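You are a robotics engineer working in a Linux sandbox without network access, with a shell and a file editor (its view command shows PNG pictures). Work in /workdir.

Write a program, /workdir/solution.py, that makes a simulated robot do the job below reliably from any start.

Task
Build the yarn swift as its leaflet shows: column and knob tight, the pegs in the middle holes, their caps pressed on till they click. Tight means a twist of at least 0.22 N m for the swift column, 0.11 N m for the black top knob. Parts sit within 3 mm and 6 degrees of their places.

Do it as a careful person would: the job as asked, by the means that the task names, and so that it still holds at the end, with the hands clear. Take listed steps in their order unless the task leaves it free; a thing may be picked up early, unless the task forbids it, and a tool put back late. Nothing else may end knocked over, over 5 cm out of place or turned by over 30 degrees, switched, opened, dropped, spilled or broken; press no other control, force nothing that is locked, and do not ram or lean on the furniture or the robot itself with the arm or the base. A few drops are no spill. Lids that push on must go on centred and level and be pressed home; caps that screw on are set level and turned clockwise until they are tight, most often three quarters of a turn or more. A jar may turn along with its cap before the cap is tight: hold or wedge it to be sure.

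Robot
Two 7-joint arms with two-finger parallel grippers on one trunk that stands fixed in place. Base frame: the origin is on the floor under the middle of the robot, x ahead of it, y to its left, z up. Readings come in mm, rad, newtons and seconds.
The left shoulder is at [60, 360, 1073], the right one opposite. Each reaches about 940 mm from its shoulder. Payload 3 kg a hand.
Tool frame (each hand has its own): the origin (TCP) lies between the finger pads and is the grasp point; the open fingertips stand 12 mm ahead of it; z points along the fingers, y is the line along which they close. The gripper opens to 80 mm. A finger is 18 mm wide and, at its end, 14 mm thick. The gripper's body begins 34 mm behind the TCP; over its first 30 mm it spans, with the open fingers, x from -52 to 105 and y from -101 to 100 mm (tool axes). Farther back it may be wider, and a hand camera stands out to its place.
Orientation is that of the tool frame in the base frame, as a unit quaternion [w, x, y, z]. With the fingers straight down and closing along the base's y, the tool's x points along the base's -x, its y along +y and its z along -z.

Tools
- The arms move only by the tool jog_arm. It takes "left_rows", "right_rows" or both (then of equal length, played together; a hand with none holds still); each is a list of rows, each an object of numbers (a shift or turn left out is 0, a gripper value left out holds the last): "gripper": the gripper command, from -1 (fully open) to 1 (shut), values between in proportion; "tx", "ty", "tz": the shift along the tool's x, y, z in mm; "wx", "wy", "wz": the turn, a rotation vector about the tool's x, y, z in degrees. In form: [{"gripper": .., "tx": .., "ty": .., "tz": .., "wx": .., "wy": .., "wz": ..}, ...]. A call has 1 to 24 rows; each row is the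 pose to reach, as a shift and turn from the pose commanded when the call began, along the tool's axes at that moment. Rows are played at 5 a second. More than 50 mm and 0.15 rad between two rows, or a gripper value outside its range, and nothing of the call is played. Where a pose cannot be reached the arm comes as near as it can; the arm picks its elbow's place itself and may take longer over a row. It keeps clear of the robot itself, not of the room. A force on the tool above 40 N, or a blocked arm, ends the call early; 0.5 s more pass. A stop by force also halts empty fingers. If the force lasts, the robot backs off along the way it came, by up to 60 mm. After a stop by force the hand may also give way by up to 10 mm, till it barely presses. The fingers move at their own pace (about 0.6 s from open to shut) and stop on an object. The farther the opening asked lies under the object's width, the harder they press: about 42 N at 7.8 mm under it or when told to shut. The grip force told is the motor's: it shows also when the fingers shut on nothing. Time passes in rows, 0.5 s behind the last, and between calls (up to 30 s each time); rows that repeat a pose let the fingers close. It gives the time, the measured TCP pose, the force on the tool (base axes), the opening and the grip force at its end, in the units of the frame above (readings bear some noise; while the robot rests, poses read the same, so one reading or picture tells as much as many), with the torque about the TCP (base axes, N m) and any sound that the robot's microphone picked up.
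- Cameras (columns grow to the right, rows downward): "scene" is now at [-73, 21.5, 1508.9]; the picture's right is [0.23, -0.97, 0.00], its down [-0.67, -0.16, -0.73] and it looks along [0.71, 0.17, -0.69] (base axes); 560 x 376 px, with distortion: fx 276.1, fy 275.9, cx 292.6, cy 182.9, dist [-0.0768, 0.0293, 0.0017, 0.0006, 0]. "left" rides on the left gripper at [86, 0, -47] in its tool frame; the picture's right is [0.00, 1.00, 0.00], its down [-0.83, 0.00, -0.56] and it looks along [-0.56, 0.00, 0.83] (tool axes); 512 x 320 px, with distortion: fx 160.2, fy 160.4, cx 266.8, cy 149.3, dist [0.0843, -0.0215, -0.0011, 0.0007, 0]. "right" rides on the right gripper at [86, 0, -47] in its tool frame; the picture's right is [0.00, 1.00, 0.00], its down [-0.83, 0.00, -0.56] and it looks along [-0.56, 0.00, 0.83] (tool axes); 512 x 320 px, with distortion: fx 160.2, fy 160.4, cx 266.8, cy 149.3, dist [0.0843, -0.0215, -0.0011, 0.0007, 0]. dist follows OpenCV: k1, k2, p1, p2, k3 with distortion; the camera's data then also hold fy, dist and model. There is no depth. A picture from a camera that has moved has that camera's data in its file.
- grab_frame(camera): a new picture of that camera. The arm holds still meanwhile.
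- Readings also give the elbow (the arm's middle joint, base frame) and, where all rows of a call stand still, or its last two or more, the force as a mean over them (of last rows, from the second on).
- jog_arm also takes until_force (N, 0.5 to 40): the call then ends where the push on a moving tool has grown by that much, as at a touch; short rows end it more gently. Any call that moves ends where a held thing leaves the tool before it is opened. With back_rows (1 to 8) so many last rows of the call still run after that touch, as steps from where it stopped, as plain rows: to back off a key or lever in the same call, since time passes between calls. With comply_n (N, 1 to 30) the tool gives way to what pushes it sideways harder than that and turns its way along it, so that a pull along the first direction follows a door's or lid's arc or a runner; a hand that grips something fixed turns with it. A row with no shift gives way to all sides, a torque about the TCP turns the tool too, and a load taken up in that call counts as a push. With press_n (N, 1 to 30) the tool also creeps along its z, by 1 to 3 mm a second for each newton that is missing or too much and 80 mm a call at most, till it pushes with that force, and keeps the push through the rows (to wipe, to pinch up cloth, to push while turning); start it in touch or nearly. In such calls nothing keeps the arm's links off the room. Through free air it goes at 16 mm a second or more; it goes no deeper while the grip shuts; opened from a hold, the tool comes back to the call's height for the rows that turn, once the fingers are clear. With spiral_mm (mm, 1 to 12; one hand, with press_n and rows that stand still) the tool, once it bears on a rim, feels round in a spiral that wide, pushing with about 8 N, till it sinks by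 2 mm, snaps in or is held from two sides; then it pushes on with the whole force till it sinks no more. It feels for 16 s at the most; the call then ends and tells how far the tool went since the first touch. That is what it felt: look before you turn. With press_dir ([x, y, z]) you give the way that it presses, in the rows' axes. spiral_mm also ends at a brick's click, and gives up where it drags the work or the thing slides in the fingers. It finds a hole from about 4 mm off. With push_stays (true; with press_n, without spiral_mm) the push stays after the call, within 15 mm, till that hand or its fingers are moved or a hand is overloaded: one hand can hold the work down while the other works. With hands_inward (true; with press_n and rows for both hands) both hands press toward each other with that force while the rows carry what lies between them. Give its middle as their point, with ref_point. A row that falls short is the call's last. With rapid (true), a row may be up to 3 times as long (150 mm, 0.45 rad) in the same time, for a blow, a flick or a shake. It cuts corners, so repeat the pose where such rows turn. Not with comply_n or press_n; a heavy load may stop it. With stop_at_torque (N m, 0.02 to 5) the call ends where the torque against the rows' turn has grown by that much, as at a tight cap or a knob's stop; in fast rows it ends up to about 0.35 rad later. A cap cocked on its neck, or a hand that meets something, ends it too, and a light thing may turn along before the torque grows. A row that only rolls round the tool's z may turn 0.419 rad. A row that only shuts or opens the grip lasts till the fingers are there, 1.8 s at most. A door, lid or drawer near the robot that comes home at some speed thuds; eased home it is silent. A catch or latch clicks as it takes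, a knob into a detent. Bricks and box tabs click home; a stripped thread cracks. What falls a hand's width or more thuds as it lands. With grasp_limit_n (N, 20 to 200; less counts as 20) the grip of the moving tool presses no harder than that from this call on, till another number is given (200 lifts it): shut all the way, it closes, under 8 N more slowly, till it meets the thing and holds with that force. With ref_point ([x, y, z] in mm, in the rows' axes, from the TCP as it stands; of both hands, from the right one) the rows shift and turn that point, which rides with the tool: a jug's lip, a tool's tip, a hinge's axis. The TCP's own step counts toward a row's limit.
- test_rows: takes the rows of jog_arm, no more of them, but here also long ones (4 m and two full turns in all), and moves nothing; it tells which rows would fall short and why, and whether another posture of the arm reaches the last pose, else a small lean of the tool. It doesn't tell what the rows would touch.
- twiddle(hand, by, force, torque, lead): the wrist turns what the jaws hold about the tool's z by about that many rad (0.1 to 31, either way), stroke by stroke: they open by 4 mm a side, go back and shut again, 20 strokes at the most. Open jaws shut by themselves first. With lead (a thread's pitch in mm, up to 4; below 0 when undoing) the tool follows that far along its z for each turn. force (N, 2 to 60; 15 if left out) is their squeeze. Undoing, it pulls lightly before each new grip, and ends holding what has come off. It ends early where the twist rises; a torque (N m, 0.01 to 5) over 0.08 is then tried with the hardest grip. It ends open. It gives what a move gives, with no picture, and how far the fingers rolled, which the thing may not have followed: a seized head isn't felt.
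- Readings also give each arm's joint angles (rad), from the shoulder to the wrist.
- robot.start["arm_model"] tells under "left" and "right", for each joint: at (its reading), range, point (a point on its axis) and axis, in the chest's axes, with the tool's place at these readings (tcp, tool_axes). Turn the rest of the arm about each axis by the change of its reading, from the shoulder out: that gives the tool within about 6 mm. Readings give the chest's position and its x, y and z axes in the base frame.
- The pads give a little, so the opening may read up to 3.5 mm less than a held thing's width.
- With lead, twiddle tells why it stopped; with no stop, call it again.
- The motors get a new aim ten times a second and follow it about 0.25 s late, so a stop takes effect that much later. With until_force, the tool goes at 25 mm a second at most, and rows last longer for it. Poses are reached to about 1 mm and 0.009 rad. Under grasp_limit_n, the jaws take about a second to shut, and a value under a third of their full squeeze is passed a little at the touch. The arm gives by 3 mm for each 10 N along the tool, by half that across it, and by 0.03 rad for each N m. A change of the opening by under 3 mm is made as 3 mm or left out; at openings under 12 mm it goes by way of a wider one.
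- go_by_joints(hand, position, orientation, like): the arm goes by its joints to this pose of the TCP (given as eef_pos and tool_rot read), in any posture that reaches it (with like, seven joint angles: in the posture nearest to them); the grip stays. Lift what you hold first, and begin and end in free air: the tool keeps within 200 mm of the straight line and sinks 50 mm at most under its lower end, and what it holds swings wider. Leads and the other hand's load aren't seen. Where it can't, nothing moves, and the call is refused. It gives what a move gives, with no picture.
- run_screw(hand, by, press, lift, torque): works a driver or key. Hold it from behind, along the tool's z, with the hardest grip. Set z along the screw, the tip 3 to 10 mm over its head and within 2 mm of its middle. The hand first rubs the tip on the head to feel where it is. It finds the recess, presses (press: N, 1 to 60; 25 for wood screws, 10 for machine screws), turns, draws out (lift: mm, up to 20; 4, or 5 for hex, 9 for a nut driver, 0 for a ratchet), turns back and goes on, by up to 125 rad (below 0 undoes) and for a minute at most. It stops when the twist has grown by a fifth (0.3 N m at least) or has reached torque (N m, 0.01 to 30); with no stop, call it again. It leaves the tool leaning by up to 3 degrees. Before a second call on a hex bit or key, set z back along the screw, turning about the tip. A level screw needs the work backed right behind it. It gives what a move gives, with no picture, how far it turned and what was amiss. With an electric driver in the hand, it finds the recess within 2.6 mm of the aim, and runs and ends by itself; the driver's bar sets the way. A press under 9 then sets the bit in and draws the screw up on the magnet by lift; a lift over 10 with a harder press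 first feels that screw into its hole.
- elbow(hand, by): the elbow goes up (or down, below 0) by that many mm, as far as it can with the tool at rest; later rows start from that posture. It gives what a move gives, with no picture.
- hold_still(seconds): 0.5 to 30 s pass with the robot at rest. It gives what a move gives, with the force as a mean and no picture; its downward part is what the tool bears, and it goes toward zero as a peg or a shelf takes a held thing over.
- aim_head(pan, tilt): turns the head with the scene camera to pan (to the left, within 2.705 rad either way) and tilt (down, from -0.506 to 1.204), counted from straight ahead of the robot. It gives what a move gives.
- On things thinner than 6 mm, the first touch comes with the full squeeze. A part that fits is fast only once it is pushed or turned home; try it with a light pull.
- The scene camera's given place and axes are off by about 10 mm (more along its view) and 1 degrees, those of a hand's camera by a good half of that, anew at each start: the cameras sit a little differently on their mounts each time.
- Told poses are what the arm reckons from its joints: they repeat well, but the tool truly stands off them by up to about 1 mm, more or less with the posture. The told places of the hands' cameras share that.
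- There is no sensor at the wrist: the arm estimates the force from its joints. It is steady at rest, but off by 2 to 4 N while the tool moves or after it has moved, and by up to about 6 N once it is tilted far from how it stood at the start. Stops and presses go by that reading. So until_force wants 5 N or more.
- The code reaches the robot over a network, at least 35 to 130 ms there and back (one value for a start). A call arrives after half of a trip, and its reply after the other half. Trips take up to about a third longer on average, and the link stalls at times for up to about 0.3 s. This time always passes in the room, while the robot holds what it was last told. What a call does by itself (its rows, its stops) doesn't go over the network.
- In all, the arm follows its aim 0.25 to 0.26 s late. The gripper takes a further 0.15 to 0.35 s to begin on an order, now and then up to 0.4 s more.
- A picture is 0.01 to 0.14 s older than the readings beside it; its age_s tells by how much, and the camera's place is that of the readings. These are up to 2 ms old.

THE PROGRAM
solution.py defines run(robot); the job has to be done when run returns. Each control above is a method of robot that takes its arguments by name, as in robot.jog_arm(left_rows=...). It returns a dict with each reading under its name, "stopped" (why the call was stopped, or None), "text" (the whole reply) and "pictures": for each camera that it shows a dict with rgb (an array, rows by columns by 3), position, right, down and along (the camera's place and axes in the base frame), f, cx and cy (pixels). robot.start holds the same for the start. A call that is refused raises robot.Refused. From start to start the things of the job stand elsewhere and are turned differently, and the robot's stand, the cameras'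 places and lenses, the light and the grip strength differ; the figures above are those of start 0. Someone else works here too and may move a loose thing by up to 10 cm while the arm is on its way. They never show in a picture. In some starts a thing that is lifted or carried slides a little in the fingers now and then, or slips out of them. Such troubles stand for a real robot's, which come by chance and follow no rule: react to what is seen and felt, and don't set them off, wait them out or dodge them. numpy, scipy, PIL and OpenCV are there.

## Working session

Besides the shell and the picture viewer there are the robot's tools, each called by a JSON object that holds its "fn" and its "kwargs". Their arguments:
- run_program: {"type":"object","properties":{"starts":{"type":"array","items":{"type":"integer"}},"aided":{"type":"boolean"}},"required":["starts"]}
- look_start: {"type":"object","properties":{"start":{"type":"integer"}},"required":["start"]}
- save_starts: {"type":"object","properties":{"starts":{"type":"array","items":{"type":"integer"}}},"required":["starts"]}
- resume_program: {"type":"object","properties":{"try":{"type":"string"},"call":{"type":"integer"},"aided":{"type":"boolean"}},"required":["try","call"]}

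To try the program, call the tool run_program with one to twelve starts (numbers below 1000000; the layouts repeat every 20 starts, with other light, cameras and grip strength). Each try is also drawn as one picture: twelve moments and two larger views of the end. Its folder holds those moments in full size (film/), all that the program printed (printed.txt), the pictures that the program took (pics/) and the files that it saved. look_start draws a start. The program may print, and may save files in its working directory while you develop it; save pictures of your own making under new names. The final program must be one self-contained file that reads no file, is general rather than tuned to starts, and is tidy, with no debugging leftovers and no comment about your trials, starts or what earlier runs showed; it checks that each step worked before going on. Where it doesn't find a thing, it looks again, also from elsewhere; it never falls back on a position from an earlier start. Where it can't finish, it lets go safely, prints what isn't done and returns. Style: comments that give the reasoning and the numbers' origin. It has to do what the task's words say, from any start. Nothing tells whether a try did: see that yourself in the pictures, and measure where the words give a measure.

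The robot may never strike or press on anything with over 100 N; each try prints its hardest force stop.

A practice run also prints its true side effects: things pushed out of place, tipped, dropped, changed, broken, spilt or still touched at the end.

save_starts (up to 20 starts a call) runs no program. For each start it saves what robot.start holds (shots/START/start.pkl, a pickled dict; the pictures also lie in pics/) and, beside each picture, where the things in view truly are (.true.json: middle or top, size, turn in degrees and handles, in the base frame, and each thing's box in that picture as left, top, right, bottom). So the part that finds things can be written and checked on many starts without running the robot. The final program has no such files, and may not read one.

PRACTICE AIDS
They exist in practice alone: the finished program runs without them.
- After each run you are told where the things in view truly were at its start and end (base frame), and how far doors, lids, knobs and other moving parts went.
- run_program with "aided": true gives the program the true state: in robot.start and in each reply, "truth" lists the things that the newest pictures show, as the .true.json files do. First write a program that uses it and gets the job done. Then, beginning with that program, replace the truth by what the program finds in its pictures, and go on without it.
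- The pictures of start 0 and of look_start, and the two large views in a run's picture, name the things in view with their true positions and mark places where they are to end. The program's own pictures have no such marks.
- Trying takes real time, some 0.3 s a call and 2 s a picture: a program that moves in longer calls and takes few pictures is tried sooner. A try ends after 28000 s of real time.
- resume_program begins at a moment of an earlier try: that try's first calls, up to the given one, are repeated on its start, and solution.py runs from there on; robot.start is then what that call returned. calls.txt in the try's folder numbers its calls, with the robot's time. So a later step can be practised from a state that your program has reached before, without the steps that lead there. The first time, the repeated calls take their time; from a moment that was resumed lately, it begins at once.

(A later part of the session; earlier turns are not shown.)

```bash
cd /workdir && cat src/e_table.py src/f_find.py src/g_arm.py
```

```text
# ---------------------------------------------------------------------------- finding the bench

def bench_candidates(views, count=3):
    """Likeliest poses of the bench, with their scores.  The pictures are flattened onto the
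    top's plane, where its front and side edges and the leaflet's foot form a known figure
    round a plain grey field with some reddish wood in it."""
    step, half = 5.0, 900.0
    centre = np.array([700.0, 100.0])
    grid = plane_grid(flat(*centre), (-half, half), (-half, half), step)
    size = grid.shape[0]
    fields, cover = np.zeros((size, size, 6), np.float32), np.zeros((size, size), np.float32)
    for view in views:
        image, valid = view.rectify(grid, cv2.GaussianBlur(np.log(view.rgb + 12), (0, 0), 0.7))
        valid = cv2.erode(valid.astype(np.uint8), np.ones((3, 3))).astype(np.float32)
        gx, gy = (cv2.Sobel(image, cv2.CV_32F, *d).mean(-1) / 8 for d in ((0, 1), (1, 0)))
        # Faint and strong edges count nearly alike: the light varies a great deal.
        power = gx * gx + gy * gy + 0.025 ** 2
        grey = np.exp(-(np.ptp(image, axis=-1) / 0.35) ** 2) * 0.025 ** 2 / power
        red = image[..., 0] - image[..., 1]
        wood = np.clip((red - np.median(red[valid > 0]) - 0.15) / 0.1, 0, 1)
        layers = [(gx * gx - gy * gy) / power, 2 * gx * gy / power,
                  gx / np.sqrt(power + 0.06 ** 2), gy / np.sqrt(power + 0.06 ** 2), grey, wood]
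        fields += np.stack(layers, -1) * valid[..., None]
        cover += valid
    fields /= np.maximum(cover, 1.5)[..., None]

    def mean_over(image, x_range, y_range):
        """For each place of the bench's corner, the mean over a box of the bench's frame."""
        (x0, x1), (y0, y1) = ([int(round(v / step)) for v in r] for r in (x_range, y_range))
        mean = cv2.blur(image, (y1 - y0 + 1, x1 - x0 + 1), anchor=(0, 0),
                        borderType=cv2.BORDER_CONSTANT)
        return np.roll(mean, (-x0, -y0), (0, 1))

    found = []
    for yaw in np.arange(-70, 70.1, 1.5) * DEG:
        c, s = math.cos(yaw), math.sin(yaw)
        middle = size / 2
        warp = np.array([[c, s, middle * (1 - c - s)], [-s, c, middle * (1 - c + s)]])
        f = [cv2.warpAffine(fields[..., k], warp, (size, size), flags=cv2.WARP_INVERSE_MAP
                            | cv2.INTER_LINEAR) for k in range(6)]
        across = f[0] * math.cos(2 * yaw) + f[1] * math.sin(2 * yaw)
        front, side = (cv2.blur(m, (3, 3)) for m in (across, -across))
        foot = cv2.blur(f[2] * c + f[3] * s, (3, 3))
        score = (mean_over(front, (0, 0), (0, TABLE_WIDTH))
                 + 2 * mean_over(foot, (LEAFLET_X, LEAFLET_X), LEAFLET_Y)
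                 + mean_over(side, (0, 450), (0, 0))
                 + mean_over(side, (0, 450), (TABLE_WIDTH, TABLE_WIDTH))
                 + mean_over(f[4], (10, LEAFLET_X - 10), (10, TABLE_WIDTH - 10)))
        # The feet and the rack cover about a tenth of the top's right and middle.
        for y_range in ((60, 250), (250, 480)):
            score += 7 * np.minimum(mean_over(f[5], (60, 300), y_range), 0.07)
        score = score[:-int(TABLE_DEPTH / step), :-int(TABLE_WIDTH / step)]
        i, j = np.unravel_index(score.argmax(), score.shape)
        corner = centre + rot(UP * yaw)[:2, :2] @ (np.array([i, j]) * step - half)
        found.append((float(score[i, j]), flat(*corner, yaw)))
    best = []
    for score, frame in sorted(found, key=lambda item: -item[0]):
        if all(apart(frame, other) > 90 for _, other in best):
            best.append((score, frame))
    return best[:count]


# ---------------------------------------------------------------------------- finding the parts

LYING_FLAT = np.array([6, 6, 0, 0, 0, 4 * DEG])   # the play of a thing on the bench
FROM_AFAR, FROM_NEAR = (8, 5, 3, 2, 1.5), (3, 3, 2, 1.5)    # search reaches of a fit, in pixels
MAP_STEP, MAP_EDGE = 3.0, 30.0


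def leaflet_on(frame, lean):
    return Thing(LEAFLET, frame @ pose((LEAFLET_X + 1, sum(LEAFLET_Y) / 2, 0), rot((0, lean, 0))))


def footprint(kind, step=6.0):
    """Points all over the ground that a part covers, in its own frame."""
    length, width, _ = kind.size
    x, y = (np.linspace(-s / 2, s / 2, math.ceil(s / step) + 1) for s in (length, width))
    points = np.array([(a, b, 0.0) for a in x for b in y])
    if not kind.is_bar:
        points *= (width / 2 / np.maximum(np.linalg.norm(points, axis=1), width / 2))[:, None]
    return points


def overlaps(thing, other, depth=3.0):
    """Whether two things would stand in each other by more than that."""
    if abs(thing.place[2] - other.place[2]) > 30:
        return False
    points = apply(inv(other.pose) @ thing.pose, footprint(thing.kind))[:, :2]
    half = np.array(other.kind.size[:2]) / 2 - depth
    if other.kind.is_bar:
        return bool((np.abs(points) < half).all(1).any())
    return bool((np.linalg.norm(points, axis=1) < half[0]).any())


def colour_map(views, bench, colour, levels, known=()):
    """The mean likeness to a colour in the pictures, flattened onto planes at these heights.
    Known things of that colour are left out."""
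    total = cover = 0.0
    for level, view in itertools.product(levels, views):
        grid = plane_grid(bench.frame, (-MAP_EDGE, TABLE_DEPTH + 10),
                          (-MAP_EDGE, TABLE_WIDTH + MAP_EDGE), MAP_STEP, level)
        eye = view.camera[:3, 3]
        image, valid = view.rectify(grid, view.likeness(colour))
        valid[valid] = ~hidden_by(bench.leaflet, eye, grid[valid], 2.0)
        for thing in known:
            if thing.kind.colour == colour:
                lit = valid & (image > 0)
                image[lit] *= ~hidden_by(thing, eye, 2 * grid[lit] - eye, 2.0)
        weight = valid / dot(grid - eye, grid - eye)[..., 0]
        total, cover = total + weight * image, cover + weight
    return (total / (cover + 1e-6)).astype(np.float32)


def patches(mean, bench, length, width, count):
    """Poses on the bench where a colour map shows a patch of that size, the clearest first."""
    span = math.ceil((length / 2 + 12) / MAP_STEP)
    x, y = np.mgrid[-span:span + 1, -span:span + 1] * MAP_STEP
    yaws = np.arange(0, 180, 3) * DEG if length > width else [0.0]
    scores = []
    for yaw in yaws:
        c, s = math.cos(yaw), math.sin(yaw)
        beyond = (np.maximum(np.abs(c * x + s * y) - length / 2, np.abs(c * y - s * x) - width / 2)
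                  if length > width else np.hypot(x, y) - width / 2)
        inner, outer = beyond < -1, (beyond > 2) & (beyond < 11)
        scores.append(cv2.filter2D(mean, -1, inner / inner.sum() - outer / outer.sum()))
    score, yaw = np.max(scores, 0), np.take(yaws, np.argmax(scores, 0))
    score[:, int((TABLE_WIDTH + 12 + MAP_EDGE) / MAP_STEP):] = 0    # the neighbour's table
    peaks = np.argwhere((score == cv2.dilate(score, np.ones((9, 9)))) & (score > 0.04))
    return [bench.frame @ flat(*(MAP_STEP * np.array(peak) - MAP_EDGE), yaw[peak], 0)
            for peak in sorted(map(tuple, peaks), key=lambda peak: -score[peak])[:count]]


def guesses(views, bench, kind, count):
    """Places where a standing part's colour shows in its size and form."""
    levels = {COLUMN: (8, 22, 36), PEG: (35, 55, 75)}.get(kind, [0.8 * kind.size[2]])
    found = []
    for m in patches(colour_map(views, bench, kind.colour, levels), bench, *kind.size[:2], 200):
        guess = Thing(kind, m)
        if len(found) < count and not any(overlaps(guess, other, 6.0) for other in found):
            found.append(guess)
    return found


def nearest_views(views, thing, count=5):
    shown = [view for view in views if view.project(thing.place[None])[1][0]]
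    return sorted(shown, key=lambda view: math.dist(view.camera[:3, 3], thing.place))[:count]


def find(views, bench, kinds, scene):
    """Looks for one part of each listed kind that stands free on the bench.  All guesses are
    fitted and compete, so that a place goes to the kind that explains it best."""
    rated = []
    for kind in dict.fromkeys(kinds):
        for thing in guesses(views, bench, kind, kinds.count(kind) + (3 if kind.is_bar else 7)):
            if not any(overlaps(thing, other, 6.0) for other in scene):
                near = nearest_views(views, thing)
                adjust(near, [[thing]], scene, LYING_FLAT, reaches=FROM_AFAR)
                rated.append((Evidence(near, thing, scene), thing))
    found, wanted = [], list(kinds)
    for evidence, thing in sorted(rated, key=lambda item: -item[0].score):
        free = not any(overlaps(thing, other) for other in scene + found)
        if thing.kind in wanted and evidence.score > 0.25 and evidence.seen > 8 and free:
            wanted.remove(thing.kind)
            found.append(thing)
    return found


def find_rack(views, bench, scene):
    """The rack with its four pegs, or nothing.  The pegs hide much of it, so it is found by
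    them: any two neighbours in the row leave three ways to place it."""
    tips = guesses(views, bench, PEG, 14)
    rated = []
    for a, b in itertools.combinations(tips, 2):
        step = b.place - a.place
        if abs(np.linalg.norm(step) - RACK_PITCH) < 7:
            for middle in (a.place + k * step for k in (-0.5, 0.5, 1.5)):
                rack = Thing(RACK, flat(*middle[:2], math.atan2(step[1], step[0])))
                pegs = [Thing(PEG, rack.pose @ pose((x, 0, 6))) for x in RACK_HOLES]
                votes = sum(min(apart(peg.pose, tip.pose) for tip in tips) < 9 for peg in pegs)
                if (not any(overlaps(rack, other) for other in scene)
                        and all(apart(rack.pose, group[0].pose) > 9 for _, group in rated)):
                    rated.append((votes, [rack, *pegs]))
    best, best_score = [], 0.25
    for _, group in sorted(rated, key=lambda item: -item[0])[:4]:
        near = nearest_views(views, group[0], 7)
        adjust(near, [group], scene + group, LYING_FLAT, reaches=FROM_AFAR)
        score = min(Evidence(near, thing, scene + group).score for thing in group[1:])
        if score > best_score:
            best, best_score = group, score
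    return best


def level_frame(thing, height):
    """A level frame on the point of a thing's axis at that height."""
    return flat(*apply(thing.pose, (0, 0, height))[:2], yaw_of(thing.pose), thing.place[2])


def nudge(views, thing, scene, play=LYING_FLAT, schedules=(FROM_NEAR,)):
    """Fits a thing that can only have shifted and turned on what it lies on."""
    pivot = Thing(thing.kind, level_frame(thing, thing.kind.size[2] / 2), False)
    best_fit(views, [[pivot, thing]], scene, play, schedules)


def resting(kind, lean):
    """Pose of a part that leans so far, with its middle over the origin and touching the floor."""
    m = pose(rotation=rot((0, lean, 0)))
    middle, lowest = Thing(kind, m).middle, apply(m, kind.shape.points)[:, 2].min()
    return shifted(m, (-middle[0], 0, -lowest * (lean != 0)))


def fallen_guesses(views, bench, kind, scene):
    """Poses in which a dropped part may lie: on the bench, on a bar or on the swift's arms."""
    length, width, height = kind.size
    found = []
    for floor, count in ((0, 4), (22, 2), (88, 2)):
        def places(level, *size):
            mean = colour_map(views, bench, kind.colour, [floor + level], scene)
            return [raised(m, floor) for m in patches(mean, bench, *size, count)]

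        if kind is PEG:
            found += [m @ flat(0, 0, yaw, 0) @ resting(kind, math.pi / 2)
                      for m in places(10, height, width) for yaw in (0, math.pi)]
            found += places(40, width, width)[:2 * (floor == 0)]
            continue
        for m in places(min(0.8 * height, 25), length, width):
            found.append(m)
            if kind in (CAP, KNOB):
                found.append(m @ resting(kind, math.pi))
            if kind in (CAP, KNOB, COLUMN):
                # The column is found by its wooden end, 20 off its middle.
                side = shifted(resting(kind, math.pi / 2), (20 * (kind is COLUMN), 0, 0))
                found += [m @ flat(0, 0, yaw * DEG, 0) @ side for yaw in range(0, 360, 45)]
    return found


def find_fallen(views, bench, kind, scene, seats):
    """The likeliest pose of a part that may lie anyhow, and the evidence for it.  It may also
    have dropped onto one of its seats."""
    def fit(thing, play, reaches):
        near = nearest_views(views, thing)
        pivot = Thing(kind, flat(*thing.middle[:2], yaw_of(thing.pose), thing.middle[2]), False)
        adjust(near, [[pivot, thing]], scene, play, reaches=reaches)
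        twin = any(other.kind is kind and math.dist(other.middle, thing.middle) < 11
                   for other in scene)
        evidence = Evidence(near, thing, scene)
        return (evidence.score + 0.5 * evidence.edges) * (not twin), thing, evidence

    loose = np.array([6, 6, 3, 2 * DEG, 6 * DEG, 4 * DEG if kind.is_bar else 15 * DEG])
    rated = [fit(Thing(kind, m), loose, FROM_AFAR)
             for m in seats + fallen_guesses(views, bench, kind, scene)]
    rated = [fit(thing, 2 * loose, FROM_AFAR[1:])
             for _, thing, _ in sorted(rated, key=lambda item: -item[0])[:6]]
    return max(rated, key=lambda item: item[0], default=(0, None, None))[1:]


def tidy_pose(thing):
    """Rounds a fitted pose off to the plain way of lying that it is near to, if any."""
    kind, middle, lean, axis = thing.kind, thing.middle, tilt_of(thing.pose), thing.pose[:3, 2]
    yaw = yaw_of(thing.pose) if kind.is_bar else math.atan2(axis[1], axis[0])
    for plain, near in ((0, 2.5 if kind.is_bar else 14), (90, 7), (180, 20)):
        if abs(lean - plain * DEG) < near * DEG:
            lean = plain * DEG
    if lean == 0 or not kind.is_bar:
        m = flat(*middle[:2], yaw) @ resting(kind, lean)
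        height = middle[2] - Thing(kind, m).middle[2]
        floor = min((0, 18, 20, 22, 88), key=lambda floor: abs(floor - height))
        thing.pose = raised(m, floor if abs(floor - height) < 3 else height)


# ---------------------------------------------------------------------------- the arms

DOWN = np.diag([-1.0, 1.0, -1.0])
# From the arm model: shoulder to elbow, elbow to wrist, wrist to the tool's axis, along that
# axis to the TCP, and the angle between the elbow-wrist line and the forearm's own axis.
UPPER_ARM, FOREARM, WRIST_OFFSET, TOOL_LENGTH, FOREARM_KINK = 326.6, 392.8, 88.0, 207.0, 0.211
ROLL_MIDDLE, ROLL_HALF_RANGE = -0.785, 2.862
ROW_TURN, ROW_ROLL = 0.14, 0.40    # just under jog_arm's limits for one row


def tool_pose(position, yaw, tilt=0.0):
    """Fingers down with the camera facing along `yaw`; a positive tilt raises the camera."""
    return pose(position, rot(UP * yaw) @ rot((0, tilt, 0)) @ DOWN)


def yaw_and_lean(m):
    """A tool's orientation as a turn about the vertical and then a lean (rotation vector)."""
    axis = cross(-UP, m[:3, 2])
    lean = unit(axis) * math.atan2(np.linalg.norm(axis), -m[2, 2])
    level = rot(-lean) @ m[:3, :3]
    return math.atan2(-level[1, 0], -level[0, 0]), lean


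@dataclass
class Posture:
    wrist: np.ndarray
    elbow: np.ndarray
    wrist_axis: np.ndarray
    slack: np.ndarray    # how far the arm is from being stretched
    bend: np.ndarray
    roll: np.ndarray     # from the middle of the last joint's range

    def possible(self, slack):
        return ((self.slack > slack) & (self.slack < 480) & (self.bend > -0.4) & (self.bend < 2.8)
                & (np.abs(self.roll) < ROLL_HALF_RANGE - 0.2))


class Hand:
    """One arm: what it can reach, its readings and its elementary moves."""

    def __init__(self, robot, name):
        self.robot, self.name = robot, name
        self.side = 1 if name == "left" else -1
        self.shoulder = np.array([60.0, 360.0 * self.side, 1073.0])
        self.mount = NOMINAL_MOUNT.copy()
        self.load = None               # the part that it holds, posed in the tool's frame
        self.mishaps = []              # the tool's poses in moves that went wrong
        self.read(robot.start)
        self.aim = self.pose.copy()    # the commanded pose, from which jog_arm's rows count

    def posture(self, poses):
        """Wrist and elbow places, the wrist's axis, its bend and the last joint's roll, with
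        the elbow up."""
        x, z = poses[..., :3, 0], poses[..., :3, 2]
        flange = poses[..., :3, 3] - TOOL_LENGTH * z - self.shoulder
        offset = in_plane = unit(cross(z, cross(UP, unit(flange * (1, 1, 0)))))
        for _ in range(3):
            wrist = flange - WRIST_OFFSET * offset
            span, along = np.linalg.norm(wrist, axis=-1, keepdims=True), unit(wrist)
            up = unit(UP - along[..., 2:] * along)
            angle = np.arccos(np.clip((FOREARM ** 2 + span ** 2 - UPPER_ARM ** 2)
                                      / (2 * FOREARM * span), -1, 1))
            axis = np.cos(angle + FOREARM_KINK) * along - np.sin(angle + FOREARM_KINK) * up
            across = axis - dot(axis, z) * z
            sign = np.where(dot(across, in_plane) < 0, -1, 1)
            offset = unit(sign * across + 0.1 * in_plane)
        elbow = wrist - FOREARM * (np.cos(angle) * along - np.sin(angle) * up)
        bend = sign * np.arccos(np.clip(dot(axis, z), -1, 1))
        roll = self.side * np.arctan2(dot(cross(offset, x), z), -dot(offset, x))
        return Posture(wrist + self.shoulder, elbow + self.shoulder, cross(offset, z),
                       UPPER_ARM + FOREARM - span[..., 0], bend[..., 0],
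                       wrap(roll[..., 0] - ROLL_MIDDLE))

    def suits(self, poses):
        """Which poses are fit to be planned: the last joint of a leaning hand winds on as it is
        lifted, and a pose that went wrong twice is not tried again."""
        good = np.abs(self.posture(raised(poses, 170)).roll) < ROLL_HALF_RANGE - 0.22
        near = [(np.linalg.norm(poses[:, :3, 3] - m[:3, 3], axis=1) < 8)
                & (np.einsum("nij,ij->n", poses[:, :3, :3], m[:3, :3]) > 2.9) for m in self.mishaps]
        return good & (sum(near) < 2)

    def bearing(self, point):
        return math.atan2(point[1] - self.shoulder[1], point[0] - self.shoulder[0])

    def between(self, start, end, step, step_turn=ROW_TURN):
        """Poses along a straight move that eases in and out.  The hand turns the way round
        that its last joint allows."""
        (yaw, lean), (end_yaw, end_lean) = yaw_and_lean(start), yaw_and_lean(end)
        rolls = self.posture(np.array([start, end])).roll
        expected = (self.side * (rolls[1] - rolls[0])
                    + wrap(self.bearing(end[:3, 3]) - self.bearing(start[:3, 3])))
        turn = expected + wrap(end_yaw - yaw - expected)
        shift = end[:3, 3] - start[:3, 3]
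        rows = max(np.linalg.norm(shift) / step,
                   math.hypot(turn, np.linalg.norm(end_lean - lean)) / step_turn)
        steps = [1.0] if rows <= 0.5 else [0.5] + [1.0] * math.ceil(rows - 1) + [0.5]
        return [pose(start[:3, 3] + f * shift,
                     rot(lean + f * (end_lean - lean)) @ rot(UP * (yaw + f * turn)) @ DOWN)
                for f in np.cumsum(steps) / sum(steps)]

    def read(self, reply):
        w, *xyz = reply[self.name + "_tool_rot"]
        self.pose = pose(reply[self.name + "_eef_pos"], Rotation.from_quat([*xyz, w]).as_matrix())
        self.opening = reply[self.name + "_opening"]
        self.force = np.array(reply[self.name + "_ft_force"], float)
        self.twist = reply[self.name + "_wrist_torque"][2]
        self.elbow = np.array(reply[self.name + "_elbow"], float)
        self.stopped, self.text = reply["stopped"], reply["text"]

    def send(self, rows, **options):
        self.read(self.robot.jog_arm(**{self.name + "_rows": rows}, **options))

    def play(self, poses, width=None, **options):
        """Goes through the poses; False if the robot stopped on the way."""
        while poses:
            # 21 rows keep the turn of one call under half a revolution.
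            batch, poses = poses[:21], poses[21:]
            rows = []
            for step in inv(self.aim) @ np.array(batch):
                values = [*step[:3, 3], *rotvec(step) / DEG]
                rows.append(dict(zip(("tx", "ty", "tz", "wx", "wy", "wz"), map(float, values))))
            if width is not None:
                rows[0]["gripper"] = 1 - width / 40
            self.send(rows, **options)
            self.aim = self.pose.copy() if self.stopped else batch[-1]
            if self.stopped:
                return False
        return True

    def error(self, goal):
        """Distance from a pose, with a degree counted as a millimetre."""
        off = inv(goal) @ self.pose
        return max(np.linalg.norm(off[:3, 3]), np.linalg.norm(rotvec(off)) / DEG)

    def move(self, *goals, step=40.0, width=None, **options):
        """A move through free air by straight legs; raises Trouble if it doesn't get there."""
        poses = []
        for start, end in zip((self.aim, *goals), goals):
            # The arm lags behind its aim; a row's rest at each corner keeps it from cutting across.
            if not np.allclose(start, end, atol=1e-3) or not poses:
                poses += poses[-1:] + self.between(start, end, step)
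        for _ in range(3):
            if not self.play(poses, width, **options):
                raise Trouble(f"the {self.name} hand was stopped: {self.stopped}")
            if self.error(goals[-1]) < 2.0:
                # The arm rests within half a millimetre of its aim, either way, so leaning the
                # reckoned aim toward the readings averages both the scatter and the drift out.
                off = inv(self.aim) @ self.pose
                self.aim = self.aim @ pose(0.3 * off[:3, 3], rot(0.3 * rotvec(off)))
                return
            self.aim = self.pose.copy()
            poses = self.between(self.aim, goals[-1], min(step, 15.0))
            poses.append(poses[-1])
        raise Trouble(f"the {self.name} hand fell short by {self.error(goals[-1]):.0f} mm")

    def glide(self, goal, step, **options):
        """A slow, straight move that may end against something."""
        return self.play(self.between(self.aim, goal, step) + [goal], **options)

    def lag(self):
        """How far the hand is held up over its aim."""
        return self.pose[2, 3] - self.aim[2, 3]

    def roll(self, angle, advance=0.0, step=ROW_ROLL):
        """Turns about the tool's axis (clockwise from above) and advances along it."""
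        count = max(math.ceil(abs(angle) / step), 1)
        self.send([{"wz": angle / DEG * k / count, "tz": advance * k / count}
                   for k in range(1, count + 1)])
        self.aim = self.aim @ pose((0, 0, advance), rot(UP * angle))
        if self.stopped:
            self.aim = self.pose.copy()
            raise Trouble(f"the {self.name} hand was stopped: {self.stopped}")

    def roll_to(self, goal):
        """Goes to an upright pose that differs from the present one mostly by a roll."""
        rolls = self.posture(np.array([self.aim, goal])).roll
        self.roll(self.side * (rolls[0] - rolls[1]))
        self.move(goal, step=5)

    def press(self, force):
        """Sinks by small steps till it pushes that hard; the arm gives 0.3 mm per N or more."""
        free = self.force[2]
        for _ in range(20):
            missing = force - (self.force[2] - free)
            if missing < 2 or not self.glide(raised(self.aim, -np.clip(0.3 * missing, 1, 3)), 6):
                return

    def mean_twist(self, step, count):
        """Rolls on by steps and averages the torque: each move leaves its reading off anew, by
        about 0.1 N m."""
        twists = []
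        for _ in range(count):
            self.roll(step)
            twists.append(self.twist)
        return float(np.mean(twists))

    def raise_elbow(self):
        """The arm lets its elbow wander; reach and clearances are reckoned with it up."""
        if math.dist(self.elbow, self.posture(self.pose).elbow) > 55:
            self.read(self.robot.elbow(hand=self.name, by=200))

    def holds(self, kind):
        """The pads give, so a held part reads up to 3.5 mm narrower than it is."""
        return -4 < self.opening - kind.grip_width < 2

    def grip(self, width=0.0, limit=200.0):
        self.send([{"gripper": 1 - width / 40}], grasp_limit_n=limit)

    def look(self):
        return View(self.robot.grab_frame(camera=self.name)["pictures"][self.name], self)
```

```bash
cd /workdir && cat src/h_room.py src/j_swift.py src/k_survey.py
```

```text
# ---------------------------------------------------------------------------- keeping clear

def box_points(xs, ys, zs):
    return np.array(list(itertools.product(xs, ys, zs)), float)


# Points on the gripper in the tool's frame: palm, its far corners, the plug on one side, and
# the camera with its bracket on the other.  The wrist and forearm are taken as balls.
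BODY_POINTS = np.vstack([box_points((-21, -7, 7, 21), np.linspace(-101, 101, 17), (-34,)),
                         box_points((-24, 24), np.linspace(-101, 101, 13), (-70, -105)),
                         box_points((-30, 30), (60, 93), (-145,)),
                         box_points((-53, -38), (-16, 0, 16), (-45, -77)),
                         box_points((36, 52), (-12, 0, 12), (-55,)),
                         box_points((66, 80, 95, 110), (-15, 0, 15), (-31, -68))])
FINGER_GAP, BODY_GAP, BALL = 1.5, 5.0, 53.0    # the least that is kept; a ball's radius is 50
# The next table holds another kit.  Its nearest tall parts (x, y, radius; up to 115 high) and its
# leaflet, measured in the bench's frame:
NEXT_KIT = ((107, 727, 20), (197, 714, 20), (278, 724, 13))
NEXT_LEAFLET = pose((306, 946, 0), rot((0, 7 * DEG, 0)))
CELL, MAP_X, MAP_Y = 2.5, (-250.0, 600.0), (-350.0, 950.0)


@functools.lru_cache
def finger_points(opening):
    half = opening / 2
    one = np.vstack([box_points((-9, -3, 3, 9), (half, half + 7, half + 14), (12,)),
                     box_points((-10, 0, 10), (half, half + 16), (0, -8)),
                     box_points((-11, 0, 11), (half + 22,), (-16,)),
                     box_points((-11, 0, 11), (half + 27,), (-26,))])
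    return np.vstack([one, one * (1, -1, 1)])


class Bench:
    """The bench with what stands fixed round it, as height maps for fingers, body and balls:
    each obstacle is widened by the gap to be kept, plus a margin."""

    def __init__(self, frame, leaflet, margin):
        self.frame, self.leaflet, self.margin = frame, leaflet, margin
        grid = plane_grid(np.eye(4), MAP_X, MAP_Y, CELL)
        x, y = grid[..., 0], grid[..., 1]
        self.maps = np.zeros((3, *x.shape), np.float32)
        for height, gap in zip(self.maps, np.add((FINGER_GAP, BODY_GAP, BALL), 2 * margin)):
            height[y > TABLE_WIDTH + 20 - gap] = 30
            height[y > TABLE_WIDTH + 85 - gap] = 70
            for post_x, post_y, radius in NEXT_KIT:
                height[np.hypot(x - post_x, y - post_y) < radius + gap] = 120
            for sheet in (inv(frame) @ leaflet.pose, NEXT_LEAFLET):
                local = apply(inv(flat(*sheet[:2, 3], yaw_of(sheet), 0)), grid)
                beside = np.maximum(np.abs(local[..., 1]) - LEAFLET.size[1] / 2, 0)
                back = local[..., 0] + 2 + np.sqrt(np.maximum(gap ** 2 - beside ** 2, 0))
                face = np.minimum(back / math.tan(max(tilt_of(sheet) - DEG, DEG)), 310)
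                np.maximum(height, face * (beside < gap), out=height)
            height[x > TABLE_DEPTH + 5 - gap] = 2000    # the wall
        self.maps[2] += BALL

    def tight(self):
        return Bench(self.frame, self.leaflet, 0.0)


@functools.lru_cache(maxsize=200)
def relief(kind, pose_bytes, margin):
    """The three height maps of a part at a pose in the bench's frame, and the window of the
    bench's maps that they belong in."""
    pieces, m = [], np.frombuffer(pose_bytes).reshape(4, 4)
    for low, high, is_round in kind.shape.solids:
        corners = apply(m, box_points(*zip(low, high)))
        upright = is_round and tilt_of(m) < 0.2
        outline = corners.mean(0, keepdims=True) if upright else corners
        pieces.append((corners[:, 2].max(), (outline[:, :2] - (MAP_X[0], MAP_Y[0])) / CELL,
                       upright * (high[0] - low[0]) / 2 + margin))
    spread, pad = np.vstack([outline for _, outline, _ in pieces]), (BALL + margin + 20) / CELL
    size = np.diff([MAP_X, MAP_Y])[:, 0] / CELL
    first = np.clip(spread.min(0) - pad, 0, size - 1).astype(int)
    last = np.clip(spread.max(0) + pad, 1, size).astype(int)
    maps = np.zeros((3, *(last - first)), np.float32)
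    # A ball's underside is followed in steps.
    rings = (0, 18, 30, 39, 46, 50, BALL)
    layers = ([(FINGER_GAP, 0)], [(BODY_GAP, 0)],
              [(outer, math.sqrt(BALL ** 2 - inner ** 2)) for inner, outer in zip(rings, rings[1:])])
    for height, steps in zip(maps, layers):
        grown = [(top + up, outline, (radius + gap) / CELL)
                 for top, outline, radius in pieces for gap, up in steps]
        for top, outline, radius in sorted(grown, key=lambda piece: piece[0]):
            cells = ((outline - first)[:, ::-1] * 16).astype(np.int32)
            if len(cells) == 1:
                cv2.circle(height, cells[0].tolist(), int(radius * 16), top, -1, shift=4)
            else:
                hull = cv2.convexHull(cells)
                cv2.fillConvexPoly(height, hull, top, shift=4)
                cv2.polylines(height, [hull], True, top, max(round(2 * radius), 1), shift=4)
    return maps, (slice(None), *map(slice, first, last))


class Room:
    """The bench with some things on it.  Nothing is taken to overhang, so whatever is clear at
    a pose is also clear all the way up from it."""

    def __init__(self, bench, things):
        self.bench, self.into, self.maps = bench, inv(bench.frame), bench.maps.copy()
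        for thing in things:
            maps, window = relief(thing.kind, (self.into @ thing.pose).tobytes(), bench.margin)
            np.maximum(self.maps[window], maps, out=self.maps[window])

    def headroom(self, points, layer):
        """Least height of each row of points (in the bench's frame) over what is under them."""
        height = self.maps[layer]
        i, j = ((points[..., k] * (1 / CELL) + (0.5 - low / CELL)).astype(np.int32).clip(0, n - 1)
                for k, low, n in zip((0, 1), (MAP_X[0], MAP_Y[0]), height.shape))
        return (points[..., 2] - height.take(i * height.shape[1] + j)).min(-1)

    def riding(self, poses, points, layer):
        """The same for points that ride on each of some poses."""
        m = (self.into @ poses)[:, :3].astype(np.float32)
        spread = m.reshape(-1, 4) @ np.vstack([points.T, np.ones(len(points))]).astype(np.float32)
        return self.headroom(spread.reshape(-1, 3, len(points)).transpose(0, 2, 1), layer)

    def clear(self, hand, poses, opening, slack=4.0, above=0.0, load=None):
        """Which tool poses a hand can take with that much room left under it and under the
        points of its load."""
        arm = hand.posture(poses)
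        good = arm.possible(slack)
        # The wrist's housing and the forearm's bridge stand out to the arm's left.
        back = unit(arm.elbow - arm.wrist)
        balls = [arm.wrist + a * arm.wrist_axis + b * back
                 for a, b in ((-10, 0), (30, 0), (75, 0), (60, 80), (60, 160), (0, 260))]
        balls += [poses[:, :3, 3] - z * poses[:, :3, 2] for z in (160, 210, 260)]
        good &= self.headroom(apply(self.into, np.stack(balls, 1)), 2) > above
        for points, layer, least in ((finger_points(opening), 0, above),
                                     (BODY_POINTS, 1, above + 5), (load, 1, above)):
            if points is not None and good.any():
                good[good] = self.riding(poses[good], points, layer) > least
        return good

    def usable(self, hand, poses, opening, slack=4.0):
        """Which poses are clear and also fit to be planned."""
        good = self.clear(hand, poses, opening, slack)
        good[good] = hand.suits(poses[good])
        return good

    def route(self, hand, goal, opening, load=None):
        """Corners of a way for the hand: up, across as low as is clear, and down.  If the
        leaflet or the arm's reach forbids that, the way bends toward the front of the bench."""
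        start = hand.aim
        lowest = max(min(start[2, 3], goal[2, 3]), TABLE_Z + 50)
        front = -self.bench.frame[:3, 0]
        for back, level in itertools.product((0, 50, 100, 160, 240), lowest + np.arange(0, 330, 22)):
            ends = [drawn_in(hand, raised(m, max(level - m[2, 3], 0))) for m in (start, goal)]
            bends = [shifted(m, back * front) for m in ends] if back else []
            for corners in ([ends[0], *bends, ends[1]], [ends[0], *bends[:1], ends[1]],
                            [ends[0], *bends[1:], ends[1]])[:3 if back else 1]:
                way = [m for a, b in zip(corners, corners[1:]) for m in hand.between(a, b, 12, 0.07)]
                if self.clear(hand, np.array(corners[:1] + way), opening, 2.0, 18.0, load).all():
                    return corners + [goal]
        raise Trouble(f"no clear way for the {hand.name} hand")


def drawn_in(hand, m, slack=5.0):
    """The pose, pulled toward the shoulder as far as it takes to reach it."""
    for _ in range(3):
        short = max(slack - hand.posture(m).slack, 0)
        m = shifted(m, -1.05 * short * heading(hand.bearing(m[:3, 3])))
    return m


# ---------------------------------------------------------------------------- the swift

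# What each part sits on, and how far it can shift and turn there: the holes and notches are
# about 0.8 wider than what goes in them, and the arms spin and rock on the ring.
BEARERS = {CROSS_FOOT: [STUDDED_FOOT], COLUMN: [STUDDED_FOOT], RING: [COLUMN], PALE_ARM: [COLUMN],
           DARK_ARM: [PALE_ARM], WASHER: [COLUMN], KNOB: [COLUMN], PEG: [PALE_ARM, DARK_ARM],
           CAP: [PEG]}
PLAY = {kind: np.array([0.3, 0.3, 0.2, 0, 0, 0]) for kind in ORDER} | {
    STUDDED_FOOT: np.array([4, 4, 0.3, 0, 0, 3 * DEG]),
    CROSS_FOOT: np.array([0.3, 0.3, 0.2, 0, 0, DEG]),
    PALE_ARM: np.array([0.3, 0.3, 0.3, DEG, DEG, 4 * DEG]),
    DARK_ARM: np.array([0.2, 0.2, 0.2, 0, 0.5 * DEG, DEG]),
    PEG: np.array([0.3, 0.3, 0.3, 2 * DEG, 2 * DEG, 0])}


class Swift:
    """All seats of the swift, filled or not, each riding on the part that bears it."""

    def __init__(self, site):
        self.parts = seats_at(site)
        self.foot, self.bearer, self.offset = self.parts[0], {}, {}
        for part in self.parts[1:]:
            offsets = {other: apply(inv(other.pose), part.place) for other in self.parts
                       if other.kind in BEARERS[part.kind]}
            bearer = min(offsets, key=lambda other: np.abs(offsets[other][:2]) @ (1, 2))
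            self.bearer[part], self.offset[part] = bearer, offsets[bearer]

    def part(self, kind):
        return next(part for part in self.parts if part.kind is kind)

    def built(self):
        return [part for part in self.parts if part.present]

    def empty_seats(self):
        return [part for part in self.parts if not part.present]

    def with_riders(self, part):
        return [part] + [rider for other in self.parts if self.bearer.get(other) is part
                         for rider in self.with_riders(other)]

    def move(self, part, new_pose):
        change = new_pose @ inv(part.pose)
        for rider in self.with_riders(part):
            rider.pose = change @ rider.pose

    def settle(self):
        """Puts each part in the middle of its play; only turns and the pegs' leans are kept."""
        self.move(self.foot, flat(*self.foot.place[:2], yaw_of(self.foot.pose)))
        for part, bearer in self.bearer.items():
            turn = inv(bearer.pose) @ part.pose
            turn = turn[:3, :3] if part.kind is PEG else rot(UP * yaw_of(turn))
            self.move(part, bearer.pose @ pose(self.offset[part], turn))

    def fit(self, views, scene, looser=0.0):
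        """Corrects all poses.  If the feet or the arms don't fit, they have probably turned."""
        def fit_all():
            self.settle()
            best_fit(views, [self.with_riders(part) for part in self.built()], scene,
                     [PLAY[part.kind] + looser for part in self.built()], (FROM_NEAR, FROM_AFAR))

        fit_all()
        for kinds in ((STUDDED_FOOT, CROSS_FOOT), (PALE_ARM, DARK_ARM)):
            bars = [part for part in self.built() if part.kind in kinds]
            if bars and max(Evidence(views, bar, scene).score for bar in bars) < 0.3:
                known, turns = bars[0].pose, np.arange(-60, 31, 2) * DEG
                scores = []
                for turn in turns:
                    self.move(bars[0], known @ flat(0, 0, turn, 0))
                    scores.append(sum(tint(views, bar, scene) for bar in bars))
                self.move(bars[0], known @ flat(0, 0, turns[np.argmax(scores)], 0))
                fit_all()

    def askew(self):
        """How far the arms are turned from lying along the feet."""
        return wrap(yaw_of(self.part(PALE_ARM).pose) - yaw_of(self.foot.pose), math.pi / 2)


# ---------------------------------------------------------------------------- the survey

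BARS = [CROSS_FOOT, STUDDED_FOOT, PALE_ARM, DARK_ARM]
SMALL_PARTS = [COLUMN, KNOB, RING, WASHER, CAP, CAP, CAP, CAP]
# Where each hand looks from, in the bench's frame: x, y, height and the camera's heading.
OVERVIEWS = {"left": ((90, 540, 230, 0), (110, 300, 230, 0), (260, 440, 180, 0)),
             "right": ((90, 230, 230, 0), (130, 20, 200, 0), (310, 60, 160, 10 * DEG))}
MORE_VIEWS = [(x, y, 150, yaw * DEG) for yaw in (0, 80, -80) for x in (270, 120)
              for y in (70, 330, 590)]
UNSEEN = Kind("anything", Shape().bar(TABLE_DEPTH, TABLE_WIDTH, 95), None,
              (TABLE_DEPTH, TABLE_WIDTH, 95), 0, 0)


def parking(hand):
    """Beside the body, clear of the bench, of the other arm and of the head's view."""
    return tool_pose((360, 470 * hand.side, 1040), 0)


class Survey:
    """Finds the bench, calibrates the hands' cameras and finds every part."""

    def __init__(self, robot):
        self.robot = robot
        self.hands = [Hand(robot, name) for name in HANDS]
        self.bench, self.things, self.busy = None, [], None

    def scene(self):
        return [self.bench.leaflet, *self.things]

    def room(self, *left_out):
        return Room(self.bench, [t for t in self.things if t not in left_out])

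    def unseen_room(self):
        """The room as it must be taken while any part may stand anywhere."""
        middle = self.bench.frame @ pose((TABLE_DEPTH / 2, TABLE_WIDTH / 2, 0))
        return Room(self.bench, self.things + [Thing(UNSEEN, middle)])

    def look(self, hand):
        return hand.look().balance(self.bench)

    def go(self, hand, goal, room, width=None):
        """Takes a hand to a pose, once the other one has made way."""
        if self.busy not in (None, hand):
            self.park(room)
        self.busy = hand
        load = apply(hand.load.pose, ground(hand.load.kind, 0)) if hand.load else None
        first, *corners = room.route(hand, goal, max(hand.opening, width or 0), load)
        # The fingers only move once they are clear of everything.
        if apart(first, hand.aim) + abs(first[2, 3] - hand.aim[2, 3]) > 1:
            hand.move(first)
        hand.raise_elbow()
        hand.move(*corners, width=width)

    def park(self, room):
        if self.busy is not None:
            self.go(self.busy, parking(self.busy), room)
            self.busy = None

    def look_from(self, hand, x, y, height, yaw):
        """A picture from as near to this place as the hand can get; None if it can't."""
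        room = self.unseen_room()
        goal = tool_pose(apply(self.bench.frame, (x, y, height)), yaw + yaw_of(self.bench.frame))
        goal = drawn_in(hand, goal, 25.0)
        for back, up in itertools.product((0, 30, 60, 100), (0, 30)):
            m = shifted(goal, up * UP - back * self.bench.frame[:3, 0])
            if room.clear(hand, m[None], 80, above=18.0)[0]:
                self.go(hand, m, room, 80)
                return [self.look(hand)]
        return []

    def find_bench(self):
        views = [View(self.robot.start["pictures"]["scene"])]
        for hand in self.hands:
            views.append(View(self.robot.start["pictures"][hand.name], hand))
            hand.move(parking(hand), step=45.0)
        views[0] = View(self.robot.grab_frame(camera="scene")["pictures"]["scene"])
        score, frame = bench_candidates(views)[0]
        # Until the cameras are calibrated, the bench may be 30 mm off and the leaflet upright.
        self.bench = Bench(frame, leaflet_on(frame, 3 * DEG), 15.0)
        return score

    def calibrate(self, hand):
        """Fits the camera's mount.  As the wrist turns, a wrong mount makes the bars seem to
        move, and at a wrong height they seem too long or too short."""
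        views = [v for place in OVERVIEWS[hand.name] for v in self.look_from(hand, *place)]
        frame, bars = self.bench.frame, []
        for kind in BARS:
            bars += [guess for guess in guesses(views, self.bench, kind, 3)
                     if not any(overlaps(guess, other) for other in bars)][:1]
        groups, scene = [[bar] for bar in bars], self.scene()
        adjust(views, groups, scene, 2 * LYING_FLAT, reaches=(8, 5))
        x, y = (170, 420) if hand.name == "left" else (170, 240)
        bearing = hand.bearing(apply(frame, (x, y, 0))) - yaw_of(frame)
        for turn in (90, 0, -90, -180):
            views += self.look_from(hand, x, y, 130, bearing + hand.side * turn * DEG)
        adjust(views, groups, scene, 2 * LYING_FLAT, hand, (20, 14, 10, 7, 5, 3))
        return views

    def fit_bench(self, views):
        top, leaflet = Thing(BENCH, self.bench.frame), leaflet_on(self.bench.frame, 11 * DEG)
        scene = [leaflet, *self.things]
        adjust(views, [[top, leaflet]], scene, np.array([20, 20, 0, 0, 0, 3 * DEG]),
               reaches=(12, 8, 5, 3))
        adjust(views, [[leaflet]], scene, np.array([5, 8, 0, 0, 5 * DEG, DEG]),
               reaches=(12, 8, 5, 3, 2))
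        adjust(views, [[top]], scene, LYING_FLAT)
        self.bench = Bench(top.pose, leaflet, 2.0)

    def find_parts(self, views):
        """Adds the parts that are still missing; returns the kinds that weren't found."""
        def missing(kinds):
            kinds = list(kinds)
            for thing in self.things:
                if thing.kind in kinds:
                    kinds.remove(thing.kind)
            return kinds

        self.things += find(views, self.bench, missing(BARS), self.scene())
        if missing([RACK]):
            self.things += find_rack(views, self.bench, self.scene())
        self.things += find(views, self.bench, missing(SMALL_PARTS), self.scene())
        return missing([*BARS, RACK, *SMALL_PARTS])

    def survey(self):
        self.find_bench()
        views = []
        for hand in self.hands:
            views += self.calibrate(hand)
            self.fit_bench(views)
        missing = self.find_parts(views)
        for hand in self.hands:
            own = [view for view in views if view.hand is hand]
            groups = [[t] for t in self.things if t.kind is not RACK]
            adjust(own, groups, self.scene(), LYING_FLAT / 3, hand)
        return views, missing
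```

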